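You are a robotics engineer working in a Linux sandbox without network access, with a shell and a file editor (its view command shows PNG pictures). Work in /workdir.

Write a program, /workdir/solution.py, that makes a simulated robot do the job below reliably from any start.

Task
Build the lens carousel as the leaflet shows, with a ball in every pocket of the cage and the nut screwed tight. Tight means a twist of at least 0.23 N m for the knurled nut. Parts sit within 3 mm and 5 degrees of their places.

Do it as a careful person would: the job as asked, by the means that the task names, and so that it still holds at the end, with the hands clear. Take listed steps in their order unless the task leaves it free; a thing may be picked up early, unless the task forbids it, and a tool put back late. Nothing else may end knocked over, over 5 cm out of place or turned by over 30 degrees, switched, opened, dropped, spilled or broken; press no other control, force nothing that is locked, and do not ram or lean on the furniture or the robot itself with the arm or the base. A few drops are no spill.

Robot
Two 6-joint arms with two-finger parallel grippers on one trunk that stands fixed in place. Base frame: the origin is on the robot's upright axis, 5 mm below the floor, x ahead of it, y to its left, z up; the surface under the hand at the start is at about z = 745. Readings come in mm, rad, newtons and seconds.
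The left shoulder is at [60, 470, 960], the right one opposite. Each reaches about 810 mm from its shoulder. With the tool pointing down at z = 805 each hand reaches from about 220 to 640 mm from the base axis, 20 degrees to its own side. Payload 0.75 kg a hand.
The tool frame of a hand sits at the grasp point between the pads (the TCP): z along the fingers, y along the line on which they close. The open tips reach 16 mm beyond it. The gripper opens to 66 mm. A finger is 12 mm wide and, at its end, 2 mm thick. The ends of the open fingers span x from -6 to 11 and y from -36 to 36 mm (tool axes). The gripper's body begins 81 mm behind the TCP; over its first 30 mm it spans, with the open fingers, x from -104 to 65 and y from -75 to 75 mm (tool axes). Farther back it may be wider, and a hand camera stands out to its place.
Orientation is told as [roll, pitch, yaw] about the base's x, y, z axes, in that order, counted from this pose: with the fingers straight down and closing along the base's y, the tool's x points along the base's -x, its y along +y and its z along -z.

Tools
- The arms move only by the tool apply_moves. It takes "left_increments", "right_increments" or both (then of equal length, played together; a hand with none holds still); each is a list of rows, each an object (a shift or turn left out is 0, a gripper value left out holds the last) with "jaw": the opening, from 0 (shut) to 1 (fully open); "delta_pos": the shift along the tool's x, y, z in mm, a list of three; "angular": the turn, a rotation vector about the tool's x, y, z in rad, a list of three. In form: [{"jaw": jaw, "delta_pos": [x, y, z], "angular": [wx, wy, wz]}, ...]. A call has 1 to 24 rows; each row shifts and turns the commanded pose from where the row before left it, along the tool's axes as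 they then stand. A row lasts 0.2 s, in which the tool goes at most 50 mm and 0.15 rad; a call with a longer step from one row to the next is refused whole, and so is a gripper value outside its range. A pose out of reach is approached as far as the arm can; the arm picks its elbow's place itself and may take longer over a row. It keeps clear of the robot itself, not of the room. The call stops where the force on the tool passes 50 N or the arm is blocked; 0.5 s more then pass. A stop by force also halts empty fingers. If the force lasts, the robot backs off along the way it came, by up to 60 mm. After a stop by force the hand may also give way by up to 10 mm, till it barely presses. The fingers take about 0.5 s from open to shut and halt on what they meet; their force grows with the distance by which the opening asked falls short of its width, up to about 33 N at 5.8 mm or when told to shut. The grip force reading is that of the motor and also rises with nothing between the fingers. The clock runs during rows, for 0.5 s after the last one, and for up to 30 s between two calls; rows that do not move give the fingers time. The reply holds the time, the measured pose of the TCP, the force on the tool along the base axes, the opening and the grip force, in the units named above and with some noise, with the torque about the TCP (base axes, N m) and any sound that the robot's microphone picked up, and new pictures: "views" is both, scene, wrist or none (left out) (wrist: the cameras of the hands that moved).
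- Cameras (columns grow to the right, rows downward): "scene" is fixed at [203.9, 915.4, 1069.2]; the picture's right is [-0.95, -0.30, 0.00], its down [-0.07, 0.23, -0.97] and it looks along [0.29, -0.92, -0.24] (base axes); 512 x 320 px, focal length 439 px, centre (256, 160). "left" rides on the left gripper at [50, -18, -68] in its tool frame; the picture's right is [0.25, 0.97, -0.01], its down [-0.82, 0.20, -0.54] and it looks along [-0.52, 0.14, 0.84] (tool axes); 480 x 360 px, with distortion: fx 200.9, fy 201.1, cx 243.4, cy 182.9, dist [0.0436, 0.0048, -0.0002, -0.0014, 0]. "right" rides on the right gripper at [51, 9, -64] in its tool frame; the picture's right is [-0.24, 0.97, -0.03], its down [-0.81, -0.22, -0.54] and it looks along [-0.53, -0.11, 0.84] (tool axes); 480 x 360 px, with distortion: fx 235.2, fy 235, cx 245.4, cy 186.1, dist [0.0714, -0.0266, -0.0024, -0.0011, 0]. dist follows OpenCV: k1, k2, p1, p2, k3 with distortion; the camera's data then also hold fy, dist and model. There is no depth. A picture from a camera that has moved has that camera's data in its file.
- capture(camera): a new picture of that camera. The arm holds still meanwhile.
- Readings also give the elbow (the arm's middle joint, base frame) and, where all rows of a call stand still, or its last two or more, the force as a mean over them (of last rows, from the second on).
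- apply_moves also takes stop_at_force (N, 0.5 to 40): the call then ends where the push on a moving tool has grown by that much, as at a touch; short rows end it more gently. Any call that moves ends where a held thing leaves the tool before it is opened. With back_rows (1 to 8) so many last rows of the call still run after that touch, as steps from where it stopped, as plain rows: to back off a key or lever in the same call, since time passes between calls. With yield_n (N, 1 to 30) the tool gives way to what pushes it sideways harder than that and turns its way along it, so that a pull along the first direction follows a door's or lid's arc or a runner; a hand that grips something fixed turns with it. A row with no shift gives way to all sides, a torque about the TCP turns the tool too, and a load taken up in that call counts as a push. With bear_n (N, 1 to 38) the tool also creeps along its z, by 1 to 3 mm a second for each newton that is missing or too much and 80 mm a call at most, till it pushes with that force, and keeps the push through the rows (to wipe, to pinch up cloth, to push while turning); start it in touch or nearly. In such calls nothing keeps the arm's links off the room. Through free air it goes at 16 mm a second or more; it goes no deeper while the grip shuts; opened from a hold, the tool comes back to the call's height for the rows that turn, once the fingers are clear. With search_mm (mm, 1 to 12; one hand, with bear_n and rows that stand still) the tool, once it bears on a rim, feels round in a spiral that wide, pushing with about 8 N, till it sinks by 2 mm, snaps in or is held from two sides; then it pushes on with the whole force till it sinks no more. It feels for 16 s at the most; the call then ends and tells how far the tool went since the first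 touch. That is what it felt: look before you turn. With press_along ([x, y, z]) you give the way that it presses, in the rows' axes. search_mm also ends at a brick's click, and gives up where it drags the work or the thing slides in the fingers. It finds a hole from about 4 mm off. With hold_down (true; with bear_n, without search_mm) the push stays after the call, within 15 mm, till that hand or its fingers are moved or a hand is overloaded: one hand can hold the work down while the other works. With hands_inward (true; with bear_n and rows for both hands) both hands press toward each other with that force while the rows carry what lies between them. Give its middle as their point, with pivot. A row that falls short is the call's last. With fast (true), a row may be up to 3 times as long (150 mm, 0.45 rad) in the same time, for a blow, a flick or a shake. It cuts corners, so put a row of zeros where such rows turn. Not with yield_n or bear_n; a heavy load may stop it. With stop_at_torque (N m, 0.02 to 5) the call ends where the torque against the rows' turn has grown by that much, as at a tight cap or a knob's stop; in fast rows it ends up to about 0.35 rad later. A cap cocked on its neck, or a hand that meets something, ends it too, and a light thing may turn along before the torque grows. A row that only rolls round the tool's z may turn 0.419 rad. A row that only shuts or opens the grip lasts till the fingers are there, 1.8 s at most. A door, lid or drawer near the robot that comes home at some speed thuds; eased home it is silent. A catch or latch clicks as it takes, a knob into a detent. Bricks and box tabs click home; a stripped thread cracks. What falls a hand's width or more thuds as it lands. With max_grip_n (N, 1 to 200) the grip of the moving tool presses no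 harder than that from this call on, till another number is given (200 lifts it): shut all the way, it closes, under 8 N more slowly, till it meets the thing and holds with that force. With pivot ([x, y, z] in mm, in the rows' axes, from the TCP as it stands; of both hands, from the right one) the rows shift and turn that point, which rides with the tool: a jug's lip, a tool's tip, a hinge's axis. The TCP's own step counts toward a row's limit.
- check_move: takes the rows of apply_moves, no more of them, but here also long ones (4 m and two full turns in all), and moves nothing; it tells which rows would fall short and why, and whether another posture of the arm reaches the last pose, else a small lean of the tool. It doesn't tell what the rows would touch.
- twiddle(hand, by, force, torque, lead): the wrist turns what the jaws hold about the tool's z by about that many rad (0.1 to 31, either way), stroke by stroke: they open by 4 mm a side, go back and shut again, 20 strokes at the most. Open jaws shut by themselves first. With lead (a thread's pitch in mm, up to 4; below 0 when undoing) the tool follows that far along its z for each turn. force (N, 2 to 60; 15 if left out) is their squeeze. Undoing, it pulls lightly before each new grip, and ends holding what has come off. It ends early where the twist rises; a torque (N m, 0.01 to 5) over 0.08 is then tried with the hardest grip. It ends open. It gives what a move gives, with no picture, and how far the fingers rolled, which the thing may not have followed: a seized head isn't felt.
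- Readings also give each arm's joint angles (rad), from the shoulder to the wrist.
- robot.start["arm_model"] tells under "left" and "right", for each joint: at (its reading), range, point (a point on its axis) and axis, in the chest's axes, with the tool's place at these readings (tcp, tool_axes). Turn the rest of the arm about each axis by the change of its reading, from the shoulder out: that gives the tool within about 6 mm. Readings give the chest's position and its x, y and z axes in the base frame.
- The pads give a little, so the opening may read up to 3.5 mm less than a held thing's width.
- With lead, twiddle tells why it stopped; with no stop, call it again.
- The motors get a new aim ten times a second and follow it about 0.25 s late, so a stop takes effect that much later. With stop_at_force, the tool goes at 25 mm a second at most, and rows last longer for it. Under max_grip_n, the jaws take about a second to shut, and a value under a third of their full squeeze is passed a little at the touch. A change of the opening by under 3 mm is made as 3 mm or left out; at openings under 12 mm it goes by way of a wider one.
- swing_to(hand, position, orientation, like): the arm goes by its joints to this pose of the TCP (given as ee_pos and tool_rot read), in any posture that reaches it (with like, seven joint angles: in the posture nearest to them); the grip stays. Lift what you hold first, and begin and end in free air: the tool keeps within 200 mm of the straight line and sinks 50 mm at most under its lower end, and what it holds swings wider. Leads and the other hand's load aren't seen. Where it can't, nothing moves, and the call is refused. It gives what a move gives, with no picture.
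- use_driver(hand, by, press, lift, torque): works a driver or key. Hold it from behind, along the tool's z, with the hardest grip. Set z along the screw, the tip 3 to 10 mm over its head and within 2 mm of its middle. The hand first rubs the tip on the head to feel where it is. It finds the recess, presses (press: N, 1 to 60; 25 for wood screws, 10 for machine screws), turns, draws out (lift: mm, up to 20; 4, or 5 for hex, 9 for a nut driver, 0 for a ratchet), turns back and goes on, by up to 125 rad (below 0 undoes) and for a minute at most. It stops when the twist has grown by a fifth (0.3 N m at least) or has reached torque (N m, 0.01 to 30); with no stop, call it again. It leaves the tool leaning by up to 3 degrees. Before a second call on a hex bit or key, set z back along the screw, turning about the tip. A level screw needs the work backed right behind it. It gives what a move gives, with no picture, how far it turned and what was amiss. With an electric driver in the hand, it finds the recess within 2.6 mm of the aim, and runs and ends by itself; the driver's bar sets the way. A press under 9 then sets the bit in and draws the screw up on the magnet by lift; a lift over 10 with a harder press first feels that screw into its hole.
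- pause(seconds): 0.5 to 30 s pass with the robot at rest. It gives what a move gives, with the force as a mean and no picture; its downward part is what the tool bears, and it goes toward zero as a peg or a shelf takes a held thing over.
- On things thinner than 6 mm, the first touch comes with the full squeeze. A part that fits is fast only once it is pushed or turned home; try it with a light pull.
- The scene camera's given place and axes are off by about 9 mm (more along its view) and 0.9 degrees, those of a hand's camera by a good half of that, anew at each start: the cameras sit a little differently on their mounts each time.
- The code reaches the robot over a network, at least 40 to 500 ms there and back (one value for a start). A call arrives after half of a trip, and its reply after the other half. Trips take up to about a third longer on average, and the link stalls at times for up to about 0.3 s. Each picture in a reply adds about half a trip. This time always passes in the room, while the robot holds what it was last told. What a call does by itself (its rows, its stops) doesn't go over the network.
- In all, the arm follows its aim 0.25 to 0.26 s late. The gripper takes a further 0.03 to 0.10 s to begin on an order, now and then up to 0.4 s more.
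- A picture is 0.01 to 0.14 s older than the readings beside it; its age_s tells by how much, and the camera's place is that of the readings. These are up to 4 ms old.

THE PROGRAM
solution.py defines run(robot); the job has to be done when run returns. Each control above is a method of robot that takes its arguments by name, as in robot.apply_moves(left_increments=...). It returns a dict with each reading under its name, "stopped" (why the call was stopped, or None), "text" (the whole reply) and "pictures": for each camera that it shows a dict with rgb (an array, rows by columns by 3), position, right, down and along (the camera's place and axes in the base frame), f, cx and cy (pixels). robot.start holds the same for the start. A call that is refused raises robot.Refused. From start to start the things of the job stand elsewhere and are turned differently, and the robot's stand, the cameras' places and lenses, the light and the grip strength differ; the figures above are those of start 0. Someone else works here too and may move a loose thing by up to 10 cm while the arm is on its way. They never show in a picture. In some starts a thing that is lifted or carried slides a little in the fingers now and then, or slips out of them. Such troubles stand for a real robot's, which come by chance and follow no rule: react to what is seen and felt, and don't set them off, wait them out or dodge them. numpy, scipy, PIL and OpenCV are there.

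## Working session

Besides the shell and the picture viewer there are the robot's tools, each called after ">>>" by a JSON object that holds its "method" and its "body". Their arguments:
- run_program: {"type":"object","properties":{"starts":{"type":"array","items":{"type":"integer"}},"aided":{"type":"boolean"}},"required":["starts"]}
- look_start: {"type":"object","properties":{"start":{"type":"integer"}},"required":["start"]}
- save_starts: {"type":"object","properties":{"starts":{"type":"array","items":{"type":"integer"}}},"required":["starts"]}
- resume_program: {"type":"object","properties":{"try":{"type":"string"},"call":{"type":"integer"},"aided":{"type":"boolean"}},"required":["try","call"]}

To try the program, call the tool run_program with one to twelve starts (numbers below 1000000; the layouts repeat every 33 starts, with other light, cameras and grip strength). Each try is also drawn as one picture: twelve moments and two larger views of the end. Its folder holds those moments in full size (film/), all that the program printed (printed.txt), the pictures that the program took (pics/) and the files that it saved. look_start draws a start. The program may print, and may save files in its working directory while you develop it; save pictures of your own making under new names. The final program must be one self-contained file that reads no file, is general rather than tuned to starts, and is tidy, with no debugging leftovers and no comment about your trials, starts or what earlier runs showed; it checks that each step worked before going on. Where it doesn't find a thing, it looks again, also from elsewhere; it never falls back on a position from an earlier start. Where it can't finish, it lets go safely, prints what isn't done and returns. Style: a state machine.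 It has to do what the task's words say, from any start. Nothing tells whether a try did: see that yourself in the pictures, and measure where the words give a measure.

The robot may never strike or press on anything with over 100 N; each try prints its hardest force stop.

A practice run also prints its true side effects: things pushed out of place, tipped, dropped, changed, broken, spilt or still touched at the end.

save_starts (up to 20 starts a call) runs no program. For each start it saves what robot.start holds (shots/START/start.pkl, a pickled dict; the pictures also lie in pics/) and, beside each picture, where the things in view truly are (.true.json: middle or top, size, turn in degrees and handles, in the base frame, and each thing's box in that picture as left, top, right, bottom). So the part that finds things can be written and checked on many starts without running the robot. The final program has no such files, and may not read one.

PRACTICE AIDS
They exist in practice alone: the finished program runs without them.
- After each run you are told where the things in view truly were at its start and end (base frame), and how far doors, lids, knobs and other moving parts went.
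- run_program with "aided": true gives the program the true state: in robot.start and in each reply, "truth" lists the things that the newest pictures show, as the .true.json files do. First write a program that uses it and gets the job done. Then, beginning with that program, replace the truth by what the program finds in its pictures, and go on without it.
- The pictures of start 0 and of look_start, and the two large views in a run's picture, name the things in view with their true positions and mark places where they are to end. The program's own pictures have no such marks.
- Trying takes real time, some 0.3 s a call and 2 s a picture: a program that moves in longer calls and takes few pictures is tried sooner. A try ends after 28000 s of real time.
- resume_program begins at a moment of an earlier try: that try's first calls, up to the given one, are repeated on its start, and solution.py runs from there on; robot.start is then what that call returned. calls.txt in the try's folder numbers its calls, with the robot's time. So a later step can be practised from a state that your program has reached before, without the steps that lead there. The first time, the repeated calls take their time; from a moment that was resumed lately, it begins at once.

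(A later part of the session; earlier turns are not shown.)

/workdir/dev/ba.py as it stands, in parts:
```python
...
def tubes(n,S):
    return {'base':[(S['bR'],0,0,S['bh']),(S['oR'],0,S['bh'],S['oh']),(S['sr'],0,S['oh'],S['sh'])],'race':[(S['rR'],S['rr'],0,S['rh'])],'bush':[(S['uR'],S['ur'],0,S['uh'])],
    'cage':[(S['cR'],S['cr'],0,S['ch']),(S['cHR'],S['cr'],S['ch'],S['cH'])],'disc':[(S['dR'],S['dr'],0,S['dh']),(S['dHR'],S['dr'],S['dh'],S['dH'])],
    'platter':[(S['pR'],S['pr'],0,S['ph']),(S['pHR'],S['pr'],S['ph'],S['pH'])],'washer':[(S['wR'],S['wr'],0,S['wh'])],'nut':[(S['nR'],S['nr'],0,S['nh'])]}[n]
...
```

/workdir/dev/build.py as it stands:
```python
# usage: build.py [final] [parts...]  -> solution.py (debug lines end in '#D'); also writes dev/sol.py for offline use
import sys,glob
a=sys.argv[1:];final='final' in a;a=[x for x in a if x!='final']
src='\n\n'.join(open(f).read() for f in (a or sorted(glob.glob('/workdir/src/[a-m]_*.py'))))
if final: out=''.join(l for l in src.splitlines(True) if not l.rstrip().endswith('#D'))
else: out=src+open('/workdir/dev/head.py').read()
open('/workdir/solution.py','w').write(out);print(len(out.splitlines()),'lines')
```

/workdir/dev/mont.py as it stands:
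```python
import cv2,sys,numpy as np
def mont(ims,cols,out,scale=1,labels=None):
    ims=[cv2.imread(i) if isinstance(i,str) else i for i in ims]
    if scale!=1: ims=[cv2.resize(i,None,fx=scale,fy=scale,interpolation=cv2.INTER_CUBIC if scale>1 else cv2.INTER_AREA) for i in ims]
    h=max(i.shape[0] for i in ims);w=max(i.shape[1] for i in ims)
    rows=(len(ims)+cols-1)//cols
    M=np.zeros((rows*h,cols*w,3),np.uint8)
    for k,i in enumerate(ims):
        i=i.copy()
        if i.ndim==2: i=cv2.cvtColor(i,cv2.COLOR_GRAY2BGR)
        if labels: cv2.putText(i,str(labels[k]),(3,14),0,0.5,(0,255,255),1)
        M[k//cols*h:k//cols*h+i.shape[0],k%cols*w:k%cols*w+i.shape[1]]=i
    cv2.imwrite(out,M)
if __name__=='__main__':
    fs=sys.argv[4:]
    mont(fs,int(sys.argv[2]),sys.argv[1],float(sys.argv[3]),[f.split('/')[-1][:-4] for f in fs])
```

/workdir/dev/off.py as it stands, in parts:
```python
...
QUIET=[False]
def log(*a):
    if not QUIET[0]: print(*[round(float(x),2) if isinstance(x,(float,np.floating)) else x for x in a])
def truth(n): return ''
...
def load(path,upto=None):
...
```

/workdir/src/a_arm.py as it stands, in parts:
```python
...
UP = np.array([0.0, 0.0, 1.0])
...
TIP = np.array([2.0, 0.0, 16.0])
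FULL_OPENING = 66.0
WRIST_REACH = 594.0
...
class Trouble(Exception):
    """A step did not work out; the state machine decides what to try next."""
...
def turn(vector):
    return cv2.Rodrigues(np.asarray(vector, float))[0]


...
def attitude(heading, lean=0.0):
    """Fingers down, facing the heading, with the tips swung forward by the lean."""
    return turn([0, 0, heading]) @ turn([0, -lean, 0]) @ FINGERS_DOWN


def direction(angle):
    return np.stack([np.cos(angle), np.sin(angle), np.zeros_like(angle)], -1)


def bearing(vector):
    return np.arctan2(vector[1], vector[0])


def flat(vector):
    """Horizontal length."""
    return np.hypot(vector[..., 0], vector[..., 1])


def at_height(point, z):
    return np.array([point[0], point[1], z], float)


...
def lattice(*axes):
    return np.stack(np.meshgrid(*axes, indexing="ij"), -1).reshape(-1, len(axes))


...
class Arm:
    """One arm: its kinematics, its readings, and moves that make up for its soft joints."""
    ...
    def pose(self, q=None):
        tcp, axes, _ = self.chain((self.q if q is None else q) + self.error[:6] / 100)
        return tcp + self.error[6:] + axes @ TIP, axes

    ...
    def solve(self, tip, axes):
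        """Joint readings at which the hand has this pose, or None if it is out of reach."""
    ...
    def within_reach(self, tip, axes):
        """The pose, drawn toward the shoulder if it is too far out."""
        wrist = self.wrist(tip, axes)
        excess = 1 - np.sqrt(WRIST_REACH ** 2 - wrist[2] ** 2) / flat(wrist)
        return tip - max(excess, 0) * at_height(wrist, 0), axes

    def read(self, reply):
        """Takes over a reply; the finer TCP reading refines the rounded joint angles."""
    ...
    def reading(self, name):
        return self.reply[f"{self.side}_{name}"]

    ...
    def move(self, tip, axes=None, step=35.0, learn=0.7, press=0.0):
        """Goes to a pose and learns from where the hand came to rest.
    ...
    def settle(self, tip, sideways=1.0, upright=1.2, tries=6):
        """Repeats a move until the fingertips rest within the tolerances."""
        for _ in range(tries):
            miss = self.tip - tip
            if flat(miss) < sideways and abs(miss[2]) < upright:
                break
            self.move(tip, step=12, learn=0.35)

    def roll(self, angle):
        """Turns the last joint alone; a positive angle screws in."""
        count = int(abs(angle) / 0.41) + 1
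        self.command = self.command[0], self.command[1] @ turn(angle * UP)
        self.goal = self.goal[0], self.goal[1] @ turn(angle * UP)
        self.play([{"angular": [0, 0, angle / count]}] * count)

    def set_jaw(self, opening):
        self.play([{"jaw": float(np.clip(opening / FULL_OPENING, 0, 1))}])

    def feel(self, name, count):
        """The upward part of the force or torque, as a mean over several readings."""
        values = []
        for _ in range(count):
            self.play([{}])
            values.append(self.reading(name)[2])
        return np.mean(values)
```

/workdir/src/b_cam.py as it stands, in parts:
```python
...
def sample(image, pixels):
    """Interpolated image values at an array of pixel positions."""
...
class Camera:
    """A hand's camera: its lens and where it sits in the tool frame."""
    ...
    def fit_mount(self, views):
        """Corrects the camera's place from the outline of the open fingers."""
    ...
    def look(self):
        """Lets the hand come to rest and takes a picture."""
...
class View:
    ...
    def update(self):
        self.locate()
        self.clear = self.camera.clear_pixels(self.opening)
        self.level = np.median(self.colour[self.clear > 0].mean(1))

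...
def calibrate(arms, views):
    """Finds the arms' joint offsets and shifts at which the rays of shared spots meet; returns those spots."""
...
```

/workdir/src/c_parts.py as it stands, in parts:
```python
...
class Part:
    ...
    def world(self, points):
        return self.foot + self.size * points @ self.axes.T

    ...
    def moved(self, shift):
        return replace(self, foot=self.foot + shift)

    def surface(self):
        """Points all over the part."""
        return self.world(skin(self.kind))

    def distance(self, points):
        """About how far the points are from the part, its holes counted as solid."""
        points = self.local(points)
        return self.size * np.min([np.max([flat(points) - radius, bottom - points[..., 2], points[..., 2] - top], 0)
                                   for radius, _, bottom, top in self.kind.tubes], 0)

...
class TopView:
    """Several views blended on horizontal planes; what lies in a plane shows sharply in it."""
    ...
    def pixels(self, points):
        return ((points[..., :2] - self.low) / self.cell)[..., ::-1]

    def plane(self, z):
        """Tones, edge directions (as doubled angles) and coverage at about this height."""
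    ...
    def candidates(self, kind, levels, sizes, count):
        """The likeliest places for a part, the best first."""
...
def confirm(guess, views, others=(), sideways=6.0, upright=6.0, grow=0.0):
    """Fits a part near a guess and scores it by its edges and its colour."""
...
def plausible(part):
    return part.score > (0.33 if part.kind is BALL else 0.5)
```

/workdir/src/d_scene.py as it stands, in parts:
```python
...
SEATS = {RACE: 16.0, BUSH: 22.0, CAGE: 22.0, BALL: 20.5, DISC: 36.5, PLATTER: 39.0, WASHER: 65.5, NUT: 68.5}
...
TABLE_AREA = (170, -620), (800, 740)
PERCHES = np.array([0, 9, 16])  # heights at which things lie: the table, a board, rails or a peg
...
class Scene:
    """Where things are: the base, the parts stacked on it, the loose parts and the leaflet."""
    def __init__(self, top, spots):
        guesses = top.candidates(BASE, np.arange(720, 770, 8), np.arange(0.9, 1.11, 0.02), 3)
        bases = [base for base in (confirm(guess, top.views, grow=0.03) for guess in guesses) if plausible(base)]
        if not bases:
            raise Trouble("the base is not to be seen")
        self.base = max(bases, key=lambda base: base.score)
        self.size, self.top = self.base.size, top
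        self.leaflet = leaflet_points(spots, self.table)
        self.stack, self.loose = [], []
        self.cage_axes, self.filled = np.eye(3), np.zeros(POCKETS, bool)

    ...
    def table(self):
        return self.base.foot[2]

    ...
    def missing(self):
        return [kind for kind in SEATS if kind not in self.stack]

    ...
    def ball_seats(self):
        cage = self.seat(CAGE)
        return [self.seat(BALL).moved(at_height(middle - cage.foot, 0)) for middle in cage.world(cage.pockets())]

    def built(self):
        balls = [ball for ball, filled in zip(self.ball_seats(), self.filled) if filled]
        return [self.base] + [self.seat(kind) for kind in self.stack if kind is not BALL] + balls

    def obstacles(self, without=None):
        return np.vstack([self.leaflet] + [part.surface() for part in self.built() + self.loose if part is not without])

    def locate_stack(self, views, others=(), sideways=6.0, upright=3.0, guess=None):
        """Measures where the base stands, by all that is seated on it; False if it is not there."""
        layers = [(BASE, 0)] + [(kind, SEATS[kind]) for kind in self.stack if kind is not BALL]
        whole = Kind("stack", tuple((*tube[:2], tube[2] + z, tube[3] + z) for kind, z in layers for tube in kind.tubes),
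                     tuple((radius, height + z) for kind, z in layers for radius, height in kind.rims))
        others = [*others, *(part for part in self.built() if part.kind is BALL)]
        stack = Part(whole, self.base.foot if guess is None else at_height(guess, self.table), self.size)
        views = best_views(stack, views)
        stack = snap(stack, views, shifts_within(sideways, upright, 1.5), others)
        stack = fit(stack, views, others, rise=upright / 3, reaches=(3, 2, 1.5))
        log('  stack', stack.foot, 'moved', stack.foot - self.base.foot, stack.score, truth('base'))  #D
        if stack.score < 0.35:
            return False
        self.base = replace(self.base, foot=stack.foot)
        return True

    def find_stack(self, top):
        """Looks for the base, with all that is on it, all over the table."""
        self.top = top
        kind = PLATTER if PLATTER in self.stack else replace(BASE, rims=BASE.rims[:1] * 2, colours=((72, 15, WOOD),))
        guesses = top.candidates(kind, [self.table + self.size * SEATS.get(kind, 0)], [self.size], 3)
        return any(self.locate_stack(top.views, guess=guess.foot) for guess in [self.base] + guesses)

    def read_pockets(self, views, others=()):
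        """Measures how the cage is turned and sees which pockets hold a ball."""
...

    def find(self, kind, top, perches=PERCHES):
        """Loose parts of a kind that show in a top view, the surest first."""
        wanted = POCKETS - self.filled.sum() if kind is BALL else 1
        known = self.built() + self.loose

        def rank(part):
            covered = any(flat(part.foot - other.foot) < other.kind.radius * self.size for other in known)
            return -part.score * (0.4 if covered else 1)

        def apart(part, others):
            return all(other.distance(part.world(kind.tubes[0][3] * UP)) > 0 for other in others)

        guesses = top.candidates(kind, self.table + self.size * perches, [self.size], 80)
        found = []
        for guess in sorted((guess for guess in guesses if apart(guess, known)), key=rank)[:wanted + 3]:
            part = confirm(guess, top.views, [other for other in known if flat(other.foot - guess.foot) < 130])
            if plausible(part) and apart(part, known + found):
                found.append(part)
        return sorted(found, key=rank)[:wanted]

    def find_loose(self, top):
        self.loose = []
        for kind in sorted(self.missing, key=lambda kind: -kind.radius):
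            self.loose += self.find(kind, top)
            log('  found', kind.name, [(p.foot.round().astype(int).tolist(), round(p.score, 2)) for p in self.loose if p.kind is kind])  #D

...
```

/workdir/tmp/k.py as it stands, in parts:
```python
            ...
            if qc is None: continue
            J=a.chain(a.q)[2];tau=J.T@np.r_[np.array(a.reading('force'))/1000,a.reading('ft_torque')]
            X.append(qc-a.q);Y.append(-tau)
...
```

```bash
cd /workdir && python - <<'E'
s=open('src/d_scene.py').read()
i=s.index("    def find(self");j=s.index("    def find_loose")
s=s[:i]+'''    def find(self, kind, top, perches=PERCHES):
        """Loose parts of a kind that show in a top view; of the small kinds, doubtful ones too."""
        small = kind.radius < 50
        wanted = (POCKETS + 2 - self.filled.sum() if kind is BALL else 1) + small
        known = self.built() + [part for part in self.loose if plausible(part)]

        def rank(part):
            covered = any(flat(part.foot - other.foot) < other.kind.radius * self.size for other in known)
            return -part.score * (0.35 if covered else 1)

        def apart(part, others):
            return all(other.distance(part.world(kind.tubes[0][3] * UP)) > 0 for other in others)

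        guesses = top.candidates(kind, self.table + self.size * perches, [self.size], 80)
        found = []
        for guess in sorted((guess for guess in guesses if apart(guess, known)), key=rank)[:2 * wanted + 2 * small]:
            part = confirm(guess, top.views, [other for other in known if flat(other.foot - guess.foot) < 130])
            if (part.score > 0.2 if small else plausible(part)) and apart(part, known + found):
                found.append(part)
        return sorted(found, key=rank)[:wanted]

'''+s[j:]
s=s.replace('''        return np.vstack([self.leaflet] + [part.surface() for part in self.built() + self.loose if part is not without])''','''        parts = self.built() + [part for part in self.loose if part is not without and part.score > 0.33]
        return np.vstack([self.leaflet] + [part.surface() for part in parts])''')
open('src/d_scene.py','w').write(s)
E
cat > src/e_hand.py <<'E'
# ---------------------------------------------------------------- hands

@dataclass(frozen=True)
class Grip:
    """How a part is held, at nominal size."""
    width: float  # of what is between the pads
    height: float  # of the fingertips' lowest corner over the part's foot
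    room: float  # how much wider the jaws open to take it
    aside: float = 0.0  # how far from its axis it is taken


GRIPS = {BASE: Grip(8, 34, 22), RACE: Grip(22.5, 1, 18, 44.7), BUSH: Grip(16, 22, 16), CAGE: Grip(28, 5.5, 16),
         BALL: Grip(16, 2.5, 9), DISC: Grip(28, 3.5, 16), PLATTER: Grip(45, 13.5, 16), WASHER: Grip(28, -2.5, 13),
         NUT: Grip(32, 4, 12)}
LEANS = np.arange(0, 0.81, 0.08)
SIDEWAYS_ONLY = np.array([0.4, 0.4, 0, 0, 0, 0])


def hold_pose(part, heading, lean, side=1):
    """The hand's pose when it holds the part."""
    grip = GRIPS[part.kind]
    slant = turn(np.cross(UP, part.axes[:, 2]))
    offset = part.size * np.array([0, side * grip.aside, grip.height]) + np.sin(lean) * np.array([7, 0, 5.6])
    return part.foot + slant @ turn(heading * UP) @ offset, slant @ attitude(heading, lean)


def jaw_opening(part):
    return GRIPS[part.kind].width * part.size + GRIPS[part.kind].room


class Hand:
    """An arm with its camera and its load, moving among the things of the scene."""

    def __init__(self, robot, side):
        self.arm = Arm(robot, side)
        self.camera = Camera(self.arm)
        self.scene = None
        self.load = None  # the part that is held, placed in the fingertips' frame

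    def carried(self, pose=None):
        tip, axes = pose or self.arm.pose()
        return replace(self.load, foot=tip + axes @ self.load.foot, axes=axes @ self.load.axes)

    def note_load(self, part):
        tip, axes = self.arm.pose()
        self.load = replace(part, foot=(part.foot - tip) @ axes, axes=axes.T @ part.axes)

    def clearance(self, obstacles, pose, opening):
        """How far the fingers, the gripper's body, the camera and the load stay from the obstacles."""
        tip, axes = pose
        points = (obstacles - tip) @ axes
        x, y, depth = points[:, 0], abs(points[:, 1]), -points[:, 2]
        fingers = [-depth, depth - 95, x - np.minimum(5.6 + 0.3 * depth, 24), -x - np.minimum(4 + 0.5 * depth, 35),
                   y - opening / 2 - np.minimum(2.2 + 0.45 * depth, 27.5), opening / 2 + 0.09 * depth - y]
        body = [92 - depth, abs(x) - 38, y - 75]
        handle = [112 - depth, x, -135 - x, y - 45]
        gaps = [np.max(box, 0).min() for box in (fingers, body, handle)]
        gaps.append(np.linalg.norm(points - (self.camera.place - TIP), axis=1).min() - 16)
        gaps.append((tip + axes @ (self.camera.place - TIP))[2] - self.scene.table - 25)
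        if self.load:
            gaps.append(self.carried(pose).distance(obstacles).min())
        return min(gaps)

    def stance(self, part, leans, sides=(1,), lift=30.0, clutter=None):
        """The best way for this hand to hold a part where it is: cost, heading, lean and side."""
        obstacles = self.scene.obstacles(without=part)
        obstacles = obstacles[np.argsort(flat(obstacles - part.foot) - obstacles[:, 2])[:1200]]
        outward = bearing(part.foot - self.arm.shoulder)
        best = np.inf, outward, leans[0], sides[0]
        for lean, side, swing in lattice(leans, sides, sorted(np.linspace(-1.6, 1.6, 17), key=abs)):
            cost = lean ** 2 + 0.02 * swing ** 2
            if cost >= best[0]:
                continue
            tip, axes = pose = hold_pose(part, outward + swing, lean, side)
            if self.arm.reaches(tip + lift * UP, axes) and self.arm.reaches(tip, axes):
                cost += 0.02 * max(0, 6 - self.clearance(obstacles, pose, jaw_opening(part))) ** 2
                best = min(best, (cost + (clutter(pose) if clutter else 0), outward + swing, lean, side))
        return best

    def travel(self, tip, axes, step=45.0):
        """Up, over and down, at the lowest height at which hand and load clear everything."""
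        arm, obstacles = self.arm, self.scene.obstacles()
        start, start_axes = arm.pose()
        floor = self.scene.table + 45 + (start[2] - self.carried().foot[2] if self.load else 0)
        for height in np.arange(max(min(start[2], tip[2]), floor), self.scene.table + 330, 12):
            first, last = (arm.within_reach(at_height(point, max(height, point[2])), turned)
                           for point, turned in ((start, start_axes), (tip, axes)))
            path = arm.path(arm.solve(*first), last, 18)
            if path and all(self.clearance(obstacles, arm.pose(q), arm.opening) > 13 for q in path):
                break
        else:
            raise Trouble(f"the {arm.side} hand finds no clear way")
        if first[0][2] > start[2] + 3:
            arm.move(*first, step=step)
        arm.move(*last, step=step)
        if last[0][2] > tip[2] + 3:
            arm.move(*arm.within_reach(tip, axes), step=25)

    def park(self):
        tip = np.array([280, 500 * self.arm.sign, self.scene.table + 230])
        if np.linalg.norm(self.arm.tip - tip) > 80:
            self.travel(tip, attitude(0.0))

    def study(self, part, axes, asides=(55, 0)):
        """Close views of a part; the last one from straight behind where the hand would take it."""
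        centre = part.world(min(part.kind.height, 50) * UP)
        side = np.sign((self.arm.tip - centre) @ axes[:, 1] + 1e-6)
        obstacles, views = self.scene.obstacles(), []
        for aside in asides:
            tip = centre - (28 + 0.6 * part.kind.radius) * axes[:, 2] + side * aside * axes[:, 1]
            tip[2] = max(tip[2], self.scene.table + 48)
            while self.clearance(obstacles, self.arm.within_reach(tip, axes), self.arm.opening) < 14:
                tip[2] += 6
            self.travel(*self.arm.within_reach(tip, axes))
            views.append(self.camera.look())
        return views

    def study_stack(self):
        base = self.scene.base
        lean = np.arcsin(np.clip((flat(base.foot - self.arm.shoulder) - WRIST_REACH) / 280, 0, 0.7))
        self.arm.set_jaw(FULL_OPENING)
        return self.study(base, attitude(bearing(base.foot - self.arm.shoulder), lean), asides=(35, -35))

    def clutter(self, part, views):
        """A cost for how much the views show under the fingertips that is not plain ground."""
        top = TopView(views, part.foot - 80, part.foot + 80, 0.8)
        edges = np.hypot(*top.plane(part.foot[2] + 5)[1])
        reach = jaw_opening(part) / 2 + np.arange(-1, 6.0)
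        soles = lattice(np.arange(-7, 9.0), np.r_[-reach, reach], [0])
        return lambda pose: 0.5 * sample(edges, top.pixels(pose[0] + soles @ pose[1].T)).mean()

    def close_on(self, part, tip, axes):
        """Lowers the open fingers round a part and shuts them."""
        arm = self.arm
        above = np.clip(part.foot[2] + part.size * part.kind.height - hold_pose(part, 0, 0)[0][2], 0, 25) + 5
        arm.set_jaw(jaw_opening(part))
        self.travel(tip + (above + 12) * UP, axes)
        arm.settle(tip + above * UP, 1.5, 2.0)
        arm.move(tip, step=10, learn=SIDEWAYS_ONLY)
        if flat(arm.tip - tip) > 1.5:
            arm.move(tip, learn=SIDEWAYS_ONLY)
        if arm.tip[2] > tip[2] + 1.5:
            arm.move(tip, learn=0, press=min(arm.tip[2] - tip[2], 3))
        if arm.tip[2] > tip[2] + 4.5:
            raise Trouble(f"the fingers do not get down beside the {part.kind.name}")
        arm.set_jaw(0)
        log('  grip', part.kind.name, arm.opening - GRIPS[part.kind].width * part.size, 'e', arm.tip - tip)  #D
        self.check_grip(part)

    def check_grip(self, part):
        if not -5.5 < self.arm.opening - GRIPS[part.kind].width * part.size < 2:
            raise Trouble(f"the {part.kind.name} is not in the fingers")

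    def pick(self, part, tip, axes):
        self.close_on(part, tip, axes)
        self.note_load(part)
        self.load.foot[1] = (part.foot - tip) @ axes[:, 1]
        self.scene.loose.remove(part)
        self.arm.move(*self.arm.within_reach(tip + 30 * UP, axes), step=10)
        self.check_load()

    def check_load(self):
        """Measures how the load sits in the fingers; returns the view."""
        self.check_grip(self.load)
        view, guess = self.camera.look(), self.carried()
        wide = guess.kind.radius > 50
        part = fit(guess, [view], shift=2, rise=1.5, tilt=0.05 * (guess.kind is not BALL),
                   reaches=(12, 8, 5, 3, 2, 1.5) if wide else (6, 4, 2, 1.5))
        log('  load', part.kind.name, (part.foot - guess.foot) @ self.arm.pose()[1], 'at', (part.foot - self.arm.tip) @ self.arm.pose()[1], 'tilt', np.degrees(part.tilt), 'score', part.score, part.foot, truth(part.kind.name)[:1])  #D
        if part.score > 0.25:
            self.note_load(part)
        return view

    def pose_for(self, foot, axes=None):
        """The pose that brings the load's foot to a place; a tilted load is set upright."""
        if axes is None:
            axes = self.arm.goal[1]
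        elif self.load.kind is not BALL:
            axes = turn(np.cross(axes @ self.load.axes[:, 2], UP)) @ axes
        return foot - axes @ self.load.foot, axes

    def let_go(self, wider=7.0):
        """Opens the jaws a little and draws the hand up."""
        arm = self.arm
        if arm.bend.any():
            arm.move(arm.tip, learn=0)
        arm.set_jaw(arm.opening + wider + 2)
        self.load = None
        arm.move(*arm.within_reach(arm.goal[0] + 30 * UP, arm.goal[1]), step=15)

    def feel_past(self, gate, spacing):
        """Slides the load round in a spiral, lightly pressed on a rim, till it sinks past it."""
        turns = np.sqrt(np.arange(22))
        for count, offset in enumerate(0.55 * spacing * turns[:, None] * direction(3.6 * turns)):
            self.arm.move(*self.pose_for(gate + offset), step=6, learn=SIDEWAYS_ONLY * 0.5, press=7)
            self.check_grip(self.load)
            if self.carried().foot[2] < gate[2] - 3:
                log('  past', self.load.kind.name, count, (self.carried().foot - gate) @ turn(bearing(-self.arm.goal[1][:, 0]) * UP), truth(self.load.kind.name), truth('base'))  #D
                return
        raise Trouble(f"the {self.load.kind.name} does not go on")

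    def lower(self, height):
        """Lowers the load along the spindle; False if it is held up on the way."""
        while True:
            foot = self.carried().foot
            level = max(height, foot[2] - 14)
            self.arm.move(*self.pose_for(at_height(foot, level)), step=7, learn=SIDEWAYS_ONLY)
            if self.carried().foot[2] > level + 4.5:
                return False
            if level == height:
                return True
E
cat > src/f_job.py <<'E'
# ---------------------------------------------------------------- the job

# Where the left hand takes its survey pictures: x, y, z, heading and lean. The right one mirrors them.
SURVEY = np.array([(270, 130, 980, -0.3, 0.0), (350, 30, 950, -0.8, 0.1), (400, 140, 930, -0.1, 0.1),
                   (250, 240, 920, -0.5, 0.0), (400, 280, 990, 0.3, 0.0), (420, 340, 915, -0.3, 0.15),
                   (250, 380, 950, 0.1, 0.0), (410, 470, 930, 0.4, 0.0), (300, 520, 960, -0.3, 0.0)])
SPINDLE_TOP, BUSH_TOP, BOSS_TOP = BASE.height, SEATS[BUSH] + BUSH.height, SEATS[BUSH]
# The rims that each part has to pass on its way down, and the height at which it is let go.
GATES = {RACE: ([BOSS_TOP], 17), BUSH: ([SPINDLE_TOP], 25), CAGE: ([SPINDLE_TOP, BUSH_TOP], 24.5),
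         DISC: ([SPINDLE_TOP, BUSH_TOP], 39), PLATTER: ([SPINDLE_TOP, BUSH_TOP], 41),
         WASHER: ([SPINDLE_TOP], 72), NUT: ([SPINDLE_TOP], 79)}
SNUG, TIGHT = 0.085, 0.33  # N m
PATIENCE = 16  # troubles after which the job is given up


class Assembly:
    """The state machine: each state does one step and returns the state that follows."""

    def __init__(self, robot):
        self.robot = robot
        self.hands = [Hand(robot, "right"), Hand(robot, "left")]
        self.hand, self.scene, self.part, self.plan = self.hands[0], None, None, None
        self.surveys = self.troubles = 0
        self.tight = False

    def run(self):
        state = self.survey
        while state:
            log('==', state.__name__, self.hand.arm.side, self.scene and self.scene.missing[:1] and self.scene.missing[0].name, self.hand.arm.reply['time'], len(_CALLS))  #D
            try:
                state = state()
            except (Trouble, self.robot.Refused) as trouble:
                log('!! TROUBLE', trouble)  #D
                print(f"{state.__name__}: {trouble}")
                self.troubles += 1
                state = self.recover if self.troubles < PATIENCE else self.withdraw if state != self.withdraw else None
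        self.report()

    def report(self):
        undone = [f"the {kind.name} is not in place" for kind in (self.scene.missing if self.scene else SEATS)]
        undone += ["the nut is not tight"] * (not self.tight)
        print("Not done: " + "; ".join(undone) if undone else "The carousel is built and the nut is tight.")

    def use(self, hand):
        for other in self.hands:
            if other is not hand:
                other.park()
        self.hand = hand

    def survey(self):
        """Looks over the whole table with both hands, each time from a little elsewhere."""
        shifted = SURVEY + np.random.default_rng(self.surveys).uniform(-1, 1, SURVEY.shape) * [20, 25, 10, 0.2, 0]
        self.surveys += 1
        views = []
        if not self.scene:
            self.hands[1].arm.move(SURVEY[-1, :3], attitude(0.0))
        for hand in self.hands:
            if self.scene:
                self.use(hand)
            hand.arm.set_jaw(FULL_OPENING)
            for x, y, z, heading, lean in shifted[::-hand.arm.sign]:
                go = hand.travel if self.scene else hand.arm.move
                go(np.array([x, y * hand.arm.sign, z]), attitude(heading * hand.arm.sign, lean))
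                views.append(hand.camera.look())
            if self.surveys == 1:
                hand.camera.fit_mount(views[-len(SURVEY):])
        for view in views:
            view.update()
        if not self.scene:
            spots = calibrate([hand.arm for hand in self.hands], views)
            self.scene = self.hands[0].scene = self.hands[1].scene = Scene(TopView(views, *TABLE_AREA, 1.6), spots)
            log('  base', self.scene.base.foot, self.scene.size * 170, truth('base'))  #D
        elif not self.scene.find_stack(TopView(views, *TABLE_AREA, 1.6)):
            raise Trouble("the base is not to be seen")
        self.scene.find_loose(self.scene.top)
        self.use(self.hands[1])
        return self.fetch_base

    def awkwardness(self, spots):
        """How much the hands would have to lean to work at these spots; the nut needs one upright."""
        excess = np.array([flat(spots - hand.arm.shoulder - hand.arm.error[6:]) - WRIST_REACH for hand in self.hands])
        return (np.clip(excess / 216 - 0.25, 0, None) ** 2).sum(0) + 0.02 * np.clip(excess.min(0) + 40, 0, None)

    def fetch_base(self):
        """Slides the base over bare table, by its spindle, if it stands too far from the hands."""
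        scene, base = self.scene, self.scene.base
        shifts = lattice(*[np.arange(-160, 161, 5.0)] * 2, [0])
        room = sample(scene.room(), scene.top.pixels(base.foot + np.linspace(0, 1, 20)[:, None, None] * shifts))
        shifts = shifts[room.min(0) >= min(BASE.radius * scene.size + 9, room[0, 0] - 1)]
        shift = shifts[(self.awkwardness(base.foot + shifts) + 0.0003 * flat(shifts)).argmin()]
        log('  shift', shift, [flat(base.foot + shift - h.arm.shoulder).round() for h in self.hands])  #D
        if flat(shift) < 12 or scene.stack:
            return self.inspect
        self.use(min(self.hands, key=lambda hand: flat(base.foot - hand.arm.shoulder)))
        hand, goal = self.hand, base.foot + shift
        if not scene.locate_stack(hand.study_stack()):
            raise Trouble("the base has moved")
        tip, axes = hold_pose(scene.base, *hand.stance(scene.base, LEANS, lift=70)[1:])
        hand.close_on(scene.base, tip, axes)
        hand.arm.move(tip + at_height(goal - scene.base.foot, 0), step=10, learn=0)
        scene.base = scene.base.moved(at_height(hand.arm.tip - tip, 0))
        hand.let_go(20)
        return self.inspect

    def inspect(self):
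        """Looks closely at the carousel: where it stands and what is seated on it."""
        scene, views = self.scene, self.hand.study_stack()
        kind = scene.missing[0]
        if not scene.locate_stack(views, [] if kind is BALL else [scene.seat(kind)] * (self.part is not None)):
            raise Trouble("the base has moved")
        if kind is BALL:
            scene.read_pockets(views)
            seated = scene.filled.all()
        else:
            seat = scene.seat(kind, 74 if kind is NUT else None)
            part = confirm(seat, views, scene.built(), 3, 6 if kind is NUT else 3)
            miss = part.foot - seat.foot
            seated = plausible(part) and flat(miss) < 3 and abs(miss[2]) < (8 if kind is NUT else 2.5) and part.tilt < 0.06
            log('  seated' if seated else '  not seated', kind.name, miss, np.degrees(part.tilt), part.score, truth(kind.name))  #D
        self.part = None
        if seated:
            scene.stack.append(kind)
            scene.loose = [part for part in scene.loose if part.kind is not kind]
            if kind is CAGE:
                scene.read_pockets(views)
        return self.choose if scene.missing else self.screw

    def route(self, hand, part, clutter=None):
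        """How a hand best takes a part so that it can also set it down: cost, heading, lean and side."""
        scene = self.scene
        if part.kind is BALL:
            take = hand.stance(part, LEANS, clutter=clutter)
            return (take[0] + self.best_pocket(hand)[0], *take[1:])
        best = np.inf, 0, 0, 1
        for lean, side in lattice(LEANS, (1, -1) if part.kind is RACE else (1,)):
            if 2 * lean ** 2 < best[0]:
                take = hand.stance(part, [lean], [side], clutter=clutter)
                give = hand.stance(scene.seat(part.kind), [lean], [side], lift=110 - SEATS[part.kind])
                best = min(best, (take[0] + give[0], *take[1:]))
        return best

    def best_pocket(self, hand):
        """The empty pocket that is farthest from the hand: cost, heading, lean and side, and the seat."""
        seats = [seat for seat, filled in zip(self.scene.ball_seats(), self.scene.filled) if not filled]
        seat = max(seats, key=lambda seat: flat(seat.foot - hand.arm.shoulder))
        return (*hand.stance(seat.moved(6 * UP), LEANS), seat)

    def choose(self):
        """Picks the next part and the hand for it."""
        kind = self.scene.missing[0]
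        leads = [part for part in self.scene.loose if part.kind is kind]
        if not leads:
            raise Trouble(f"no {kind.name} is to be seen")
        costs = [self.route(hand, leads[0])[0] - 0.03 * (hand is self.hand) for hand in self.hands]
        log('  costs', costs)  #D
        if min(costs) == np.inf:
            self.scene.loose.remove(leads[0])
            return self.choose
        if self.hands[np.argmin(costs)] is not self.hand:
            self.use(self.hands[np.argmin(costs)])
            return self.inspect
        self.part = leads[0]
        return self.take

    def take(self):
        """Looks closely at the chosen part and picks it up."""
        scene, hand, lead = self.scene, self.hand, self.part
        hand.arm.set_jaw(FULL_OPENING)
        views = hand.study(lead, attitude(*self.route(hand, lead)[1:3]))
        scene.loose.remove(lead)
        others = [other for other in scene.built() + scene.loose if flat(other.foot - lead.foot) < 130 and other.kind is not lead.kind and other.score > .5]
        self.part = part = confirm(lead, views, others, 7.5, 6)
        log('  close', part.kind.name, part.foot, 'd', part.foot - lead.foot, np.degrees(part.tilt), part.score, 'lead', lead.score, sorted(truth('l ball' if part.kind is BALL else part.kind.name), key=lambda t: flat(t[:3] - part.foot))[:1])  #D
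        if not plausible(part):
            self.part = None
            return self.choose
        scene.loose.insert(0, part)
        cost, *self.plan = self.route(hand, part, hand.clutter(part, views) if part.kind.radius < 50 else None)
        log('  plan', cost, np.array(self.plan) * 100)  #D
        if cost == np.inf:
            raise Trouble(f"the {part.kind.name} is out of reach")
        hand.pick(part, *hold_pose(part, *self.plan))
        return self.drop_in if part.kind is BALL else self.thread_on

    def drop_in(self):
        """Sets the ball into an empty pocket."""
        scene, hand = self.scene, self.hand
        load, hand.load = hand.load, None
        _, heading, lean, _, seat = self.best_pocket(hand)
        hand.load = load
        hand.travel(*hand.pose_for(seat.foot + 32 * UP, attitude(heading, lean)), step=30)
        view = hand.check_load()
        if not scene.locate_stack([view], [hand.carried()], upright=1):
            raise Trouble("the base has moved")
        scene.read_pockets([view], [hand.carried()])
        index = np.argmin([flat(other.foot - seat.foot) + 999 * filled
                           for other, filled in zip(scene.ball_seats(), scene.filled)])
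        tip = hand.pose_for(scene.ball_seats()[index].foot)[0]
        tip[2] = scene.table + scene.size * (SEATS[CAGE] + CAGE.tubes[0][3]) + 2 + 5.6 * np.sin(lean)
        hand.arm.settle(tip + 8 * UP, 1.5, 2)
        hand.arm.move(tip, step=10, learn=0)
        hand.check_grip(hand.load)
        hand.let_go(5)
        scene.filled[index] = True
        return self.inspect

    def thread_on(self):
        """Brings the part over the spindle and feels it down to its seat."""
        scene, hand, kind = self.scene, self.hand, self.hand.load.kind
        (_, lean, side), (gates, release) = self.plan, GATES[kind]
        load, hand.load = hand.load, None
        heading = hand.stance(scene.seat(kind), [lean], [side], lift=110 - SEATS[kind])[1]
        hand.load = load
        hand.travel(*hand.pose_for(scene.seat(kind, SPINDLE_TOP + 16).foot, attitude(heading, lean)), step=30)
        view = hand.check_load()
        if kind is not PLATTER and not scene.locate_stack([view], [hand.carried()], upright=0.5):
            raise Trouble("the base has moved")
        hand.arm.move(*hand.pose_for(scene.seat(kind, SPINDLE_TOP + 8).foot, attitude(heading, lean)))
        for height in gates:
            gate = scene.seat(kind, height).foot
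            hand.arm.settle(hand.pose_for(gate + 4 * UP)[0], 0.9, 1.5)
            if kind is NUT:
                aside = 7 * hand.arm.goal[1][:, 1]
                for offset, press in ((aside + 4 * UP, 0), (aside, 6)):
                    hand.arm.move(*hand.pose_for(gate + offset), step=6, learn=0, press=press)
                log('  touch', hand.carried().foot - gate)  #D
                gate[2] = hand.carried().foot[2]
                hand.arm.move(*hand.pose_for(gate + aside + 4 * UP), learn=0)
                hand.arm.settle(hand.pose_for(gate + 4 * UP)[0], 0.9, 1.5)
            hand.feel_past(gate, 1.5 if kind.radius < 50 else 2.2)
        if kind not in (RACE, NUT):
            done = hand.lower(scene.seat(kind, release).foot[2])
            log('  lowered', done, hand.carried().foot - scene.seat(kind).foot)  #D
        hand.let_go(3 if kind is RACE else 7)
        return self.inspect

    def grip_nut(self):
        """Takes the nut with the wrist rolled back, ready for a stroke."""
        arm = self.hand.arm
        arm.move(*arm.pose(), learn=0)
        arm.set_jaw(jaw_opening(self.part))
        arm.roll(-2.85 - arm.q[5])
        tip, axes = hold_pose(self.part, bearing(-arm.pose()[1][:, 0]), 0)
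        tip = tip + TIP[0] * axes[:, 0]
        arm.goal = tip, axes
        arm.settle(tip, 1.0, 2.0)
        arm.set_jaw(0)
        self.hand.check_grip(self.part)

    def screw(self):
        """Runs the nut down, stroke by stroke, until it is snug."""
        scene = self.scene
        self.use(min(self.hands, key=lambda hand: flat(scene.base.foot - hand.arm.shoulder)))
        hand, arm = self.hand, self.hand.arm
        scene.stack.remove(NUT)
        views = hand.study_stack()
        nut = scene.seat(NUT, 74)
        if not scene.locate_stack(views, [nut]):
            raise Trouble("the base has moved")
        self.part = nut = confirm(scene.seat(NUT, 74), views, scene.built(), 3, 6)
        log('  nut', nut.foot - scene.base.foot, nut.score)  #D
        if not plausible(nut):
            raise Trouble("the nut is not on the spindle")
        tip, axes = hold_pose(nut, bearing(nut.foot - arm.shoulder), 0)
        arm.set_jaw(jaw_opening(nut))
        hand.travel(tip + 25 * UP, axes)
        arm.settle(tip + 16 * UP, 1.5, 2)
        arm.move(tip, step=10)
        for _ in range(16):
            self.grip_nut()
            hand.note_load(self.part)
            arm.move(arm.tip, learn=0, press=3)
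            for _ in range(3):
                arm.roll(1.9)
                twist = arm.reading("ft_torque")[2]
                log('  roll', arm.q[5], twist, arm.tip, truth('nut'), truth('base'))  #D
                if twist > SNUG * 0.7 and arm.feel("ft_torque", 4) > SNUG:
                    break
            else:
                twist = 0
            tip, axes = arm.pose()
            self.part = replace(self.part, foot=at_height(tip - TIP[0] * axes[:, 0], max(self.part.foot[2] - 1.1, scene.seat(NUT).foot[2])))
            hand.load = None
            if twist:
                return self.tighten
        raise Trouble("the nut does not get snug")

    def tighten(self):
        """Turns the nut tight while pressing on it, so that the base does not turn along."""
        arm = self.hand.arm
        for push in (16, 24):
            self.grip_nut()
            rest, tip = arm.feel("force", 3), arm.tip
            for press in range(8, 70, 6):
                arm.move(tip, learn=0, press=press)
                if arm.feel("force", 1) - rest > push:
                    break
            for _ in range(25):
                arm.roll(0.07)
                twist = arm.feel("ft_torque", 2)
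                log('  tighten', arm.q[5], twist, arm.tip, arm.reading('force'), truth('nut'), truth('base'))  #D
                if twist > TIGHT and arm.feel("ft_torque", 4) > TIGHT - 0.03:
                    self.tight = True
                    self.scene.stack.append(NUT)
                    self.hand.let_go(12)
                    return self.withdraw
        raise Trouble("the nut does not get tight")

    def recover(self):
        """Frees the hand and starts over from a fresh look at the table."""
        self.hand.let_go()
        return self.withdraw if self.troubles > 2 else self.survey

    def withdraw(self):
        for hand in self.hands:
            hand.park()


def run(robot):
    Assembly(robot).run()
E
cat > tmp/plan.py <<'E'
exec(open('/workdir/dev/off.py').read())
QUIET[0]=True
for s in range(33,45):
    S,err=pickle.load(open(f'tmp/scene{s}.pkl','rb'));K={k.name:k for k in GRIPS}
    for p in S.loose+[S.base]: p.kind=K[p.kind.name]
    A=Assembly(types.SimpleNamespace(start=pickle.load(open(f'runs/015_start{s}/log.pkl','rb'))[0][2]));A.scene=S;t0=time.time()
    for h,e in zip(A.hands,err): h.arm.error=e;h.scene=S
    base=S.base;shifts = lattice(*[np.arange(-160, 161, 5.0)] * 2, [0])
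    room = sample(S.room(), S.top.pixels(base.foot + np.linspace(0, 1, 20)[:, None, None] * shifts))
    shifts = shifts[room.min(0) >= min(BASE.radius * S.size + 9, room[0, 0] - 1)]
    shift = shifts[(A.awkwardness(base.foot + shifts) + 0.0003 * flat(shifts)).argmin()];S.base=base.moved(shift)
    o=[f'{s} {shift[:2]} {[int(flat(S.base.foot-h.arm.shoulder)) for h in A.hands]}']
    for k in SEATS:
        t=k.name[:2]
        for p in [p for p in S.loose if p.kind is k][:6]:
            R=[A.route(h,p) for h in A.hands];i=np.argmin([r[0] for r in R]);t+=f' {"RL"[i]}{R[i][2]*100:.0f}/{R[i][0]:.1f}';S.loose.remove(p)
        S.stack.append(k);o.append(t)
    print('|'.join(o),f'{time.time()-t0:.0f}s')
E
OMP_NUM_THREADS=1 python tmp/plan.py
```

```text
33 [-40.  40.] [639, 552]|ra R72/1.9|bu R32/0.2|ca R32/0.2|ba L0/0.2 L0/0.2 L0/0.2 L0/0.2 L0/0.2 L0/0.2|di R32/0.2|pl L0/0.0|wa R32/1.2|nu R32/0.2 2s
34 [0. 0.] [650, 543]|ra R64/1.8|bu R40/0.3|ca L32/0.2|ba L0/0.2 L0/0.2 L0/0.2 L0/0.2 L0/0.2 L8/0.2|di R40/0.3|pl L0/0.0|wa R40/1.1|nu R40/0.3 2s
35 [-45. -30.] [660, 551]|ra R64/1.8|bu R40/0.3|ca R40/0.3|ba L0/0.2 L0/0.2 L0/0.2 L0/0.2 L0/0.2 L0/0.2|di L24/0.1|pl L0/0.0|wa R40/1.1|nu R40/0.3 2s
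36 [-100.  -15.] [551, 589]|ra R64/1.8|bu R0/0.0|ca R0/0.0|ba L0/0.2 L0/0.2 L0/0.2 L0/0.2 L0/0.2 L0/0.2|di R0/0.0|pl L8/0.0|wa R8/0.9|nu R0/0.0 2s
37 [-60.  45.] [575, 554]|ra R64/1.9|bu R0/0.0|ca R0/0.0|ba L0/0.2 L0/0.2 L0/0.2 L0/0.2 L0/0.2 L0/0.2|di R0/0.0|pl L0/0.0|wa R8/1.0|nu R0/0.0 2s
38 [-35. -20.] [662, 483]|ra R64/1.8|bu|ca R40/0.3|ba L0/0.2 L0/0.2 L0/0.2 L0/0.2 L0/0.2 L0/0.2|di L16/0.1|pl L0/0.0|wa R40/1.2|nu R40/0.3 2s
39 [-105.  -25.] [661, 454]|ra L72/1.8|bu R40/0.3|ca R40/0.3|ba L0/0.2 L0/0.2 L0/0.2 L0/0.2 L0/0.2 L0/0.2|di L8/0.0|pl L0/0.0|wa R40/1.2|nu R40/0.3 2s
40 [-15. -30.] [656, 515]|ra R64/1.8|bu R40/0.3|ca R40/0.3|ba L0/0.2 L0/0.2 L0/0.2 L0/0.2 L0/0.2 L0/0.2|di L32/0.2|pl L0/0.0|wa R40/1.1|nu R40/0.3 2s
41 [-120.  -50.] [704, 376]|ra R64/1.9|bu|ca R64/0.8|ba L0/0.2 L0/0.2 L0/0.2 L0/0.2 L0/0.2 L0/0.2|di L0/0.0|pl L0/0.0|wa L64/1.6|nu L16/0.1 1s
42 [-75.  -5.] [661, 552]|ra R64/1.8|bu R40/0.3|ca R40/0.3|ba L0/0.2 L0/0.2 L0/0.2 L0/0.2 L0/0.2 R8/0.7|di R40/0.3|pl L0/0.0|wa R40/1.2|nu R40/0.3 1s
43 [-10. -15.] [655, 534]|ra R64/1.8|bu R40/0.3|ca R40/0.3|ba L0/0.2 L0/0.2 R0/inf L0/0.2 L0/0.2 L0/0.2|di L32/0.2|pl L0/0.0|wa R40/1.1|nu R40/0.3 2s
44 [-120.    5.] [720, 408]|ra R72/1.8|bu R72/1.0|ca R72/1.1|ba L0/0.2 L0/0.2 L0/0.2 L0/0.2 L0/0.2 L0/0.2|di L8/0.0|pl L0/0.0|wa R72/1.8|nu L8/0.0 1s
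```

```bash
cd /workdir && cat > dev/ed.py <<'E'
def ed(f,*pairs):
    import glob
    f=glob.glob(f'/workdir/src/{f}_*.py')[0];s=open(f).read()
    for a,b in zip(pairs[::2],pairs[1::2]):
        if isinstance(a,tuple):
            i=s.index(a[0]);j=s.index(a[1],i+1) if a[1] else len(s);s=s[:i]+b+s[j:]
        else:
            assert s.count(a)==1,(s.count(a),a);s=s.replace(a,b)
    open(f,'w').write(s)
E
python - <<'E'
exec(open('dev/ed.py').read())
ed('d',('    def obstacles','    def locate_stack'),'''    def obstacles(self, without=None, stack=True):
        parts = self.built() * stack + [part for part in self.loose if part is not without and part.score > 0.33]
        return np.vstack([self.leaflet, self.base.foot - 20 * UP] + [part.surface() for part in parts])

''')
ed('e','def stance(self, part, leans, sides=(1,), lift=30.0, clutter=None):','def stance(self, part, leans, sides=(1,), lift=30.0, stack=True, clutter=None):','self.scene.obstacles(without=part)','self.scene.obstacles(part, stack)')
ed('f','give = hand.stance(scene.seat(part.kind), [lean], [side], lift=110 - SEATS[part.kind])','give = hand.stance(scene.seat(part.kind), [lean], [side], 110 - SEATS[part.kind], stack=False)',
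'[side], lift=110 - SEATS[kind])[1]','[side], 110 - SEATS[kind], stack=False)[1]','seat.moved(6 * UP)','seat.moved(9 * UP)','LEANS, lift=70)','LEANS, lift=70, stack=False)')
E
python dev/build.py
```

```text
1514 lines
```

>>> {"method": "run_program", "body": {"starts": [33,35,37,44], "aided": true}}

```text
start 33: the program ran to its end; ended at 677 s after 501 calls; force stops 0; side effects: none; picture: runs/019_start33/film.png
truly, at the start (base frame, mm): spindle base middle [466.0, 14.0, 787.0], turned 78.0 degrees; grooved race middle [473.0, -181.0, 765.0], turned 76.0 degrees; bronze bush middle [389.0, -264.0, 776.0], turned 3.0 degrees; ball cage middle [518.0, -337.0, 761.0], turned 92.0 degrees; steel ball middle [323.0, 413.0, 767.0], turned -89.0 degrees; steel ball middle [565.0, 304.0, 762.0], turned 21.0 degrees; steel ball middle [325.0, 321.0, 767.0], turned -89.0 degrees; steel ball middle [396.0, 219.0, 762.0], turned 49.0 degrees; steel ball middle [344.0, 364.0, 762.0], turned 147.0 degrees; steel ball middle [554.0, 218.0, 762.0], turned -106.0 degrees; steel ball middle [507.0, 152.0, 753.0], turned 156.0 degrees; steel ball middle [560.0, 181.0, 762.0], turned 85.0 degrees; steel ball middle [332.0, 177.0, 762.0], turned 140.0 degrees; thrust disc middle [343.0, -159.0, 760.0], turned -17.0 degrees; acacia platter middle [460.0, 330.0, 767.0], turned -177.0 degrees; brass washer middle [344.0, -336.0, 763.0], turned 97.0 degrees
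truly, at the end (base frame, mm): spindle base middle [424.0, 58.0, 787.0], turned 79.0 degrees; ball cage middle [424.0, 57.0, 775.0], turned 132.0 degrees; steel ball middle [565.0, 304.0, 762.0], turned 21.0 degrees; steel ball middle [560.0, 181.0, 762.0], turned 85.0 degrees; thrust disc middle [343.0, -159.0, 760.0], turned -17.0 degrees; acacia platter middle [460.0, 330.0, 767.0], turned -177.0 degrees; brass washer middle [344.0, -336.0, 763.0], turned 97.0 degrees; knurled nut middle [321.0, -257.0, 762.0], turned 66.0 degrees; platter board middle [437.0, 308.0, 754.0], turned -88.0 degrees; bearing board middle [399.0, -238.0, 757.0], turned -99.0 degrees
thread_on: the base has moved
choose: no ball is to be seen
take: left hand out of reach, approached as far as the arm can
recover: left hand out of reach, approached as far as the arm can
recover: left hand out of reach, approached as far as the arm can
recover: left hand out of reach, approached as far as the arm can
recover: left hand out of reach, approached as far as the arm can
recover: left hand out of reach, approached as far as the arm can
Not done: the ball is not in place; the disc is not in place; the platter is not in place; the washer is not in place; the nut is not in place; the nut is not tight

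start 35: the program ran to its end; ended at 246 s after 171 calls; force stops 1, the hardest at 50 N; side effects: none; picture: runs/019_start35/film.png
truly, at the start (base frame, mm): spindle base middle [482.0, 102.0, 776.0], turned -79.0 degrees; grooved race middle [471.0, -108.0, 752.0], turned -93.0 degrees; bronze bush middle [363.0, -235.0, 764.0], turned -111.0 degrees; ball cage middle [471.0, -255.0, 748.0], turned 144.0 degrees; steel ball middle [342.0, 468.0, 749.0], turned -117.0 degrees; steel ball middle [478.0, 256.0, 749.0], turned -35.0 degrees; steel ball middle [601.0, 266.0, 740.0], turned -152.0 degrees; steel ball middle [579.0, 372.0, 749.0], turned -147.0 degrees; steel ball middle [306.0, 271.0, 749.0], turned -160.0 degrees; steel ball middle [334.0, 224.0, 749.0], turned -90.0 degrees; steel ball middle [573.0, 278.0, 749.0], turned -98.0 degrees; steel ball middle [419.0, 252.0, 749.0], turned 154.0 degrees; steel ball middle [385.0, 252.0, 749.0], turned 51.0 degrees; thrust disc middle [324.0, -107.0, 747.0], turned -175.0 degrees; acacia platter middle [473.0, 382.0, 754.0], turned -89.0 degrees; brass washer middle [357.0, -294.0, 750.0], turned 62.0 degrees
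truly, at the end (base frame, mm): spindle base middle [400.0, 45.0, 776.0], turned -86.0 degrees; grooved race middle [397.0, 35.0, 758.0], turned -115.0 degrees; bronze bush middle [357.0, -247.0, 764.0], turned -110.0 degrees; ball cage middle [464.0, -269.0, 748.0], turned 145.0 degrees; steel ball middle [342.0, 468.0, 749.0], turned -117.0 degrees; thrust disc middle [315.0, -122.0, 747.0], turned -174.0 degrees; acacia platter middle [473.0, 382.0, 754.0], turned -89.0 degrees; brass washer middle [350.0, -309.0, 750.0], turned 63.0 degrees; knurled nut middle [310.0, -216.0, 749.0], turned 174.0 degrees; platter board middle [447.0, 358.0, 740.0], turned -89.0 degrees; bearing board middle [389.0, -196.0, 743.0], turned -89.0 degrees
thread_on: the race does not go on
survey: stopped in row 4 (right hand): the force on the tool passed its limit at 50 N (the readings are from after the stop); the commanded pose is now the measured one
choose: no race is to be seen
Not done: the race is not in place; the bush is not in place; the cage is not in place; the ball is not in place; the disc is not in place; the platter is not in place; the washer is not in place; the nut is not in place; the nut is not tight

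start 37: the program ran to its end; ended at 798 s after 523 calls; force stops 0; side effects: none; picture: runs/019_start37/film.png
truly, at the start (base frame, mm): spindle base middle [428.0, -30.0, 782.0], turned -87.0 degrees; grooved race middle [438.0, -224.0, 760.0], turned 79.0 degrees; bronze bush middle [307.0, -267.0, 771.0], turned 121.0 degrees; ball cage middle [422.0, -400.0, 756.0], turned 171.0 degrees; steel ball middle [398.0, 155.0, 758.0], turned 91.0 degrees; steel ball middle [562.0, 79.0, 758.0], turned -178.0 degrees; steel ball middle [360.0, 240.0, 758.0], turned 33.0 degrees; steel ball middle [591.0, 200.0, 758.0], turned 92.0 degrees; steel ball middle [342.0, 135.0, 758.0], turned -36.0 degrees; steel ball middle [428.0, 121.0, 763.0], turned -21.0 degrees; steel ball middle [374.0, 314.0, 762.0], turned -175.0 degrees; steel ball middle [431.0, 222.0, 758.0], turned -41.0 degrees; steel ball middle [364.0, 205.0, 758.0], turned 61.0 degrees; thrust disc middle [317.0, -166.0, 755.0], turned 32.0 degrees; acacia platter middle [549.0, 339.0, 762.0], turned 133.0 degrees; brass washer middle [269.0, -334.0, 758.0], turned -103.0 degrees
truly, at the end (base frame, mm): spindle base middle [368.0, 10.0, 782.0], turned -88.0 degrees; grooved race middle [368.0, 10.0, 760.0], turned 102.0 degrees; bronze bush middle [368.0, 11.0, 785.0], turned 173.0 degrees; ball cage middle [368.0, 11.0, 770.0], turned -141.0 degrees; steel ball middle [578.0, 168.0, 758.0], turned 170.0 degrees; steel ball middle [755.0, 255.0, 749.0], turned -95.0 degrees; thrust disc middle [317.0, -166.0, 755.0], turned 32.0 degrees; acacia platter middle [549.0, 341.0, 762.0], turned 132.0 degrees; brass washer middle [269.0, -334.0, 758.0], turned -103.0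 degrees; knurled nut middle [357.0, -281.0, 758.0], turned 37.0 degrees; bearing board middle [349.0, -257.0, 752.0], turned -115.0 degrees; platter board middle [466.0, 235.0, 749.0], turned -103.0 degrees
thread_on: the race does not go on
choose: no ball is to be seen
choose: no ball is to be seen
Not done: the ball is not in place; the disc is not in place; the platter is not in place; the washer is not in place; the nut is not in place; the nut is not tight

start 44: the program ran to its end; ended at 997 s after 639 calls; force stops 0; side effects: none; picture: runs/019_start44/film.png
truly, at the start (base frame, mm): spindle base middle [480.0, 181.0, 777.0], turned -103.0 degrees; grooved race middle [571.0, -16.0, 757.0], turned -108.0 degrees; bronze bush middle [381.0, -169.0, 767.0], turned 59.0 degrees; ball cage middle [541.0, -142.0, 752.0], turned -174.0 degrees; steel ball middle [315.0, 554.0, 758.0], turned -85.0 degrees; steel ball middle [319.0, 511.0, 758.0], turned -85.0 degrees; steel ball middle [587.0, 337.0, 745.0], turned -100.0 degrees; steel ball middle [396.0, 586.0, 754.0], turned 125.0 degrees; steel ball middle [460.0, 368.0, 754.0], turned -72.0 degrees; steel ball middle [345.0, 334.0, 754.0], turned 14.0 degrees; steel ball middle [428.0, 360.0, 759.0], turned 47.0 degrees; steel ball middle [524.0, 361.0, 759.0], turned 80.0 degrees; steel ball middle [578.0, 408.0, 745.0], turned -54.0 degrees; thrust disc middle [445.0, 15.0, 752.0], turned 74.0 degrees; acacia platter middle [450.0, 485.0, 758.0], turned -29.0 degrees; brass washer middle [435.0, -152.0, 754.0], turned -92.0 degrees
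truly, at the end (base frame, mm): spindle base middle [363.0, 190.0, 777.0], turned -68.0 degrees; grooved race middle [363.0, 189.0, 757.0], turned -73.0 degrees; bronze bush middle [363.0, 190.0, 780.0], turned 58.0 degrees; acacia platter middle [362.0, 190.0, 787.0], turned -76.0 degrees; knurled nut middle [347.0, -52.0, 745.0], turned -95.0 degrees; platter board middle [429.0, 463.0, 746.0], turned -85.0 degrees
thread_on: the race does not go on
choose: no washer is to be seen
choose: no washer is to be seen
Not done: the washer is not in place; the nut is not in place; the nut is not tight
```

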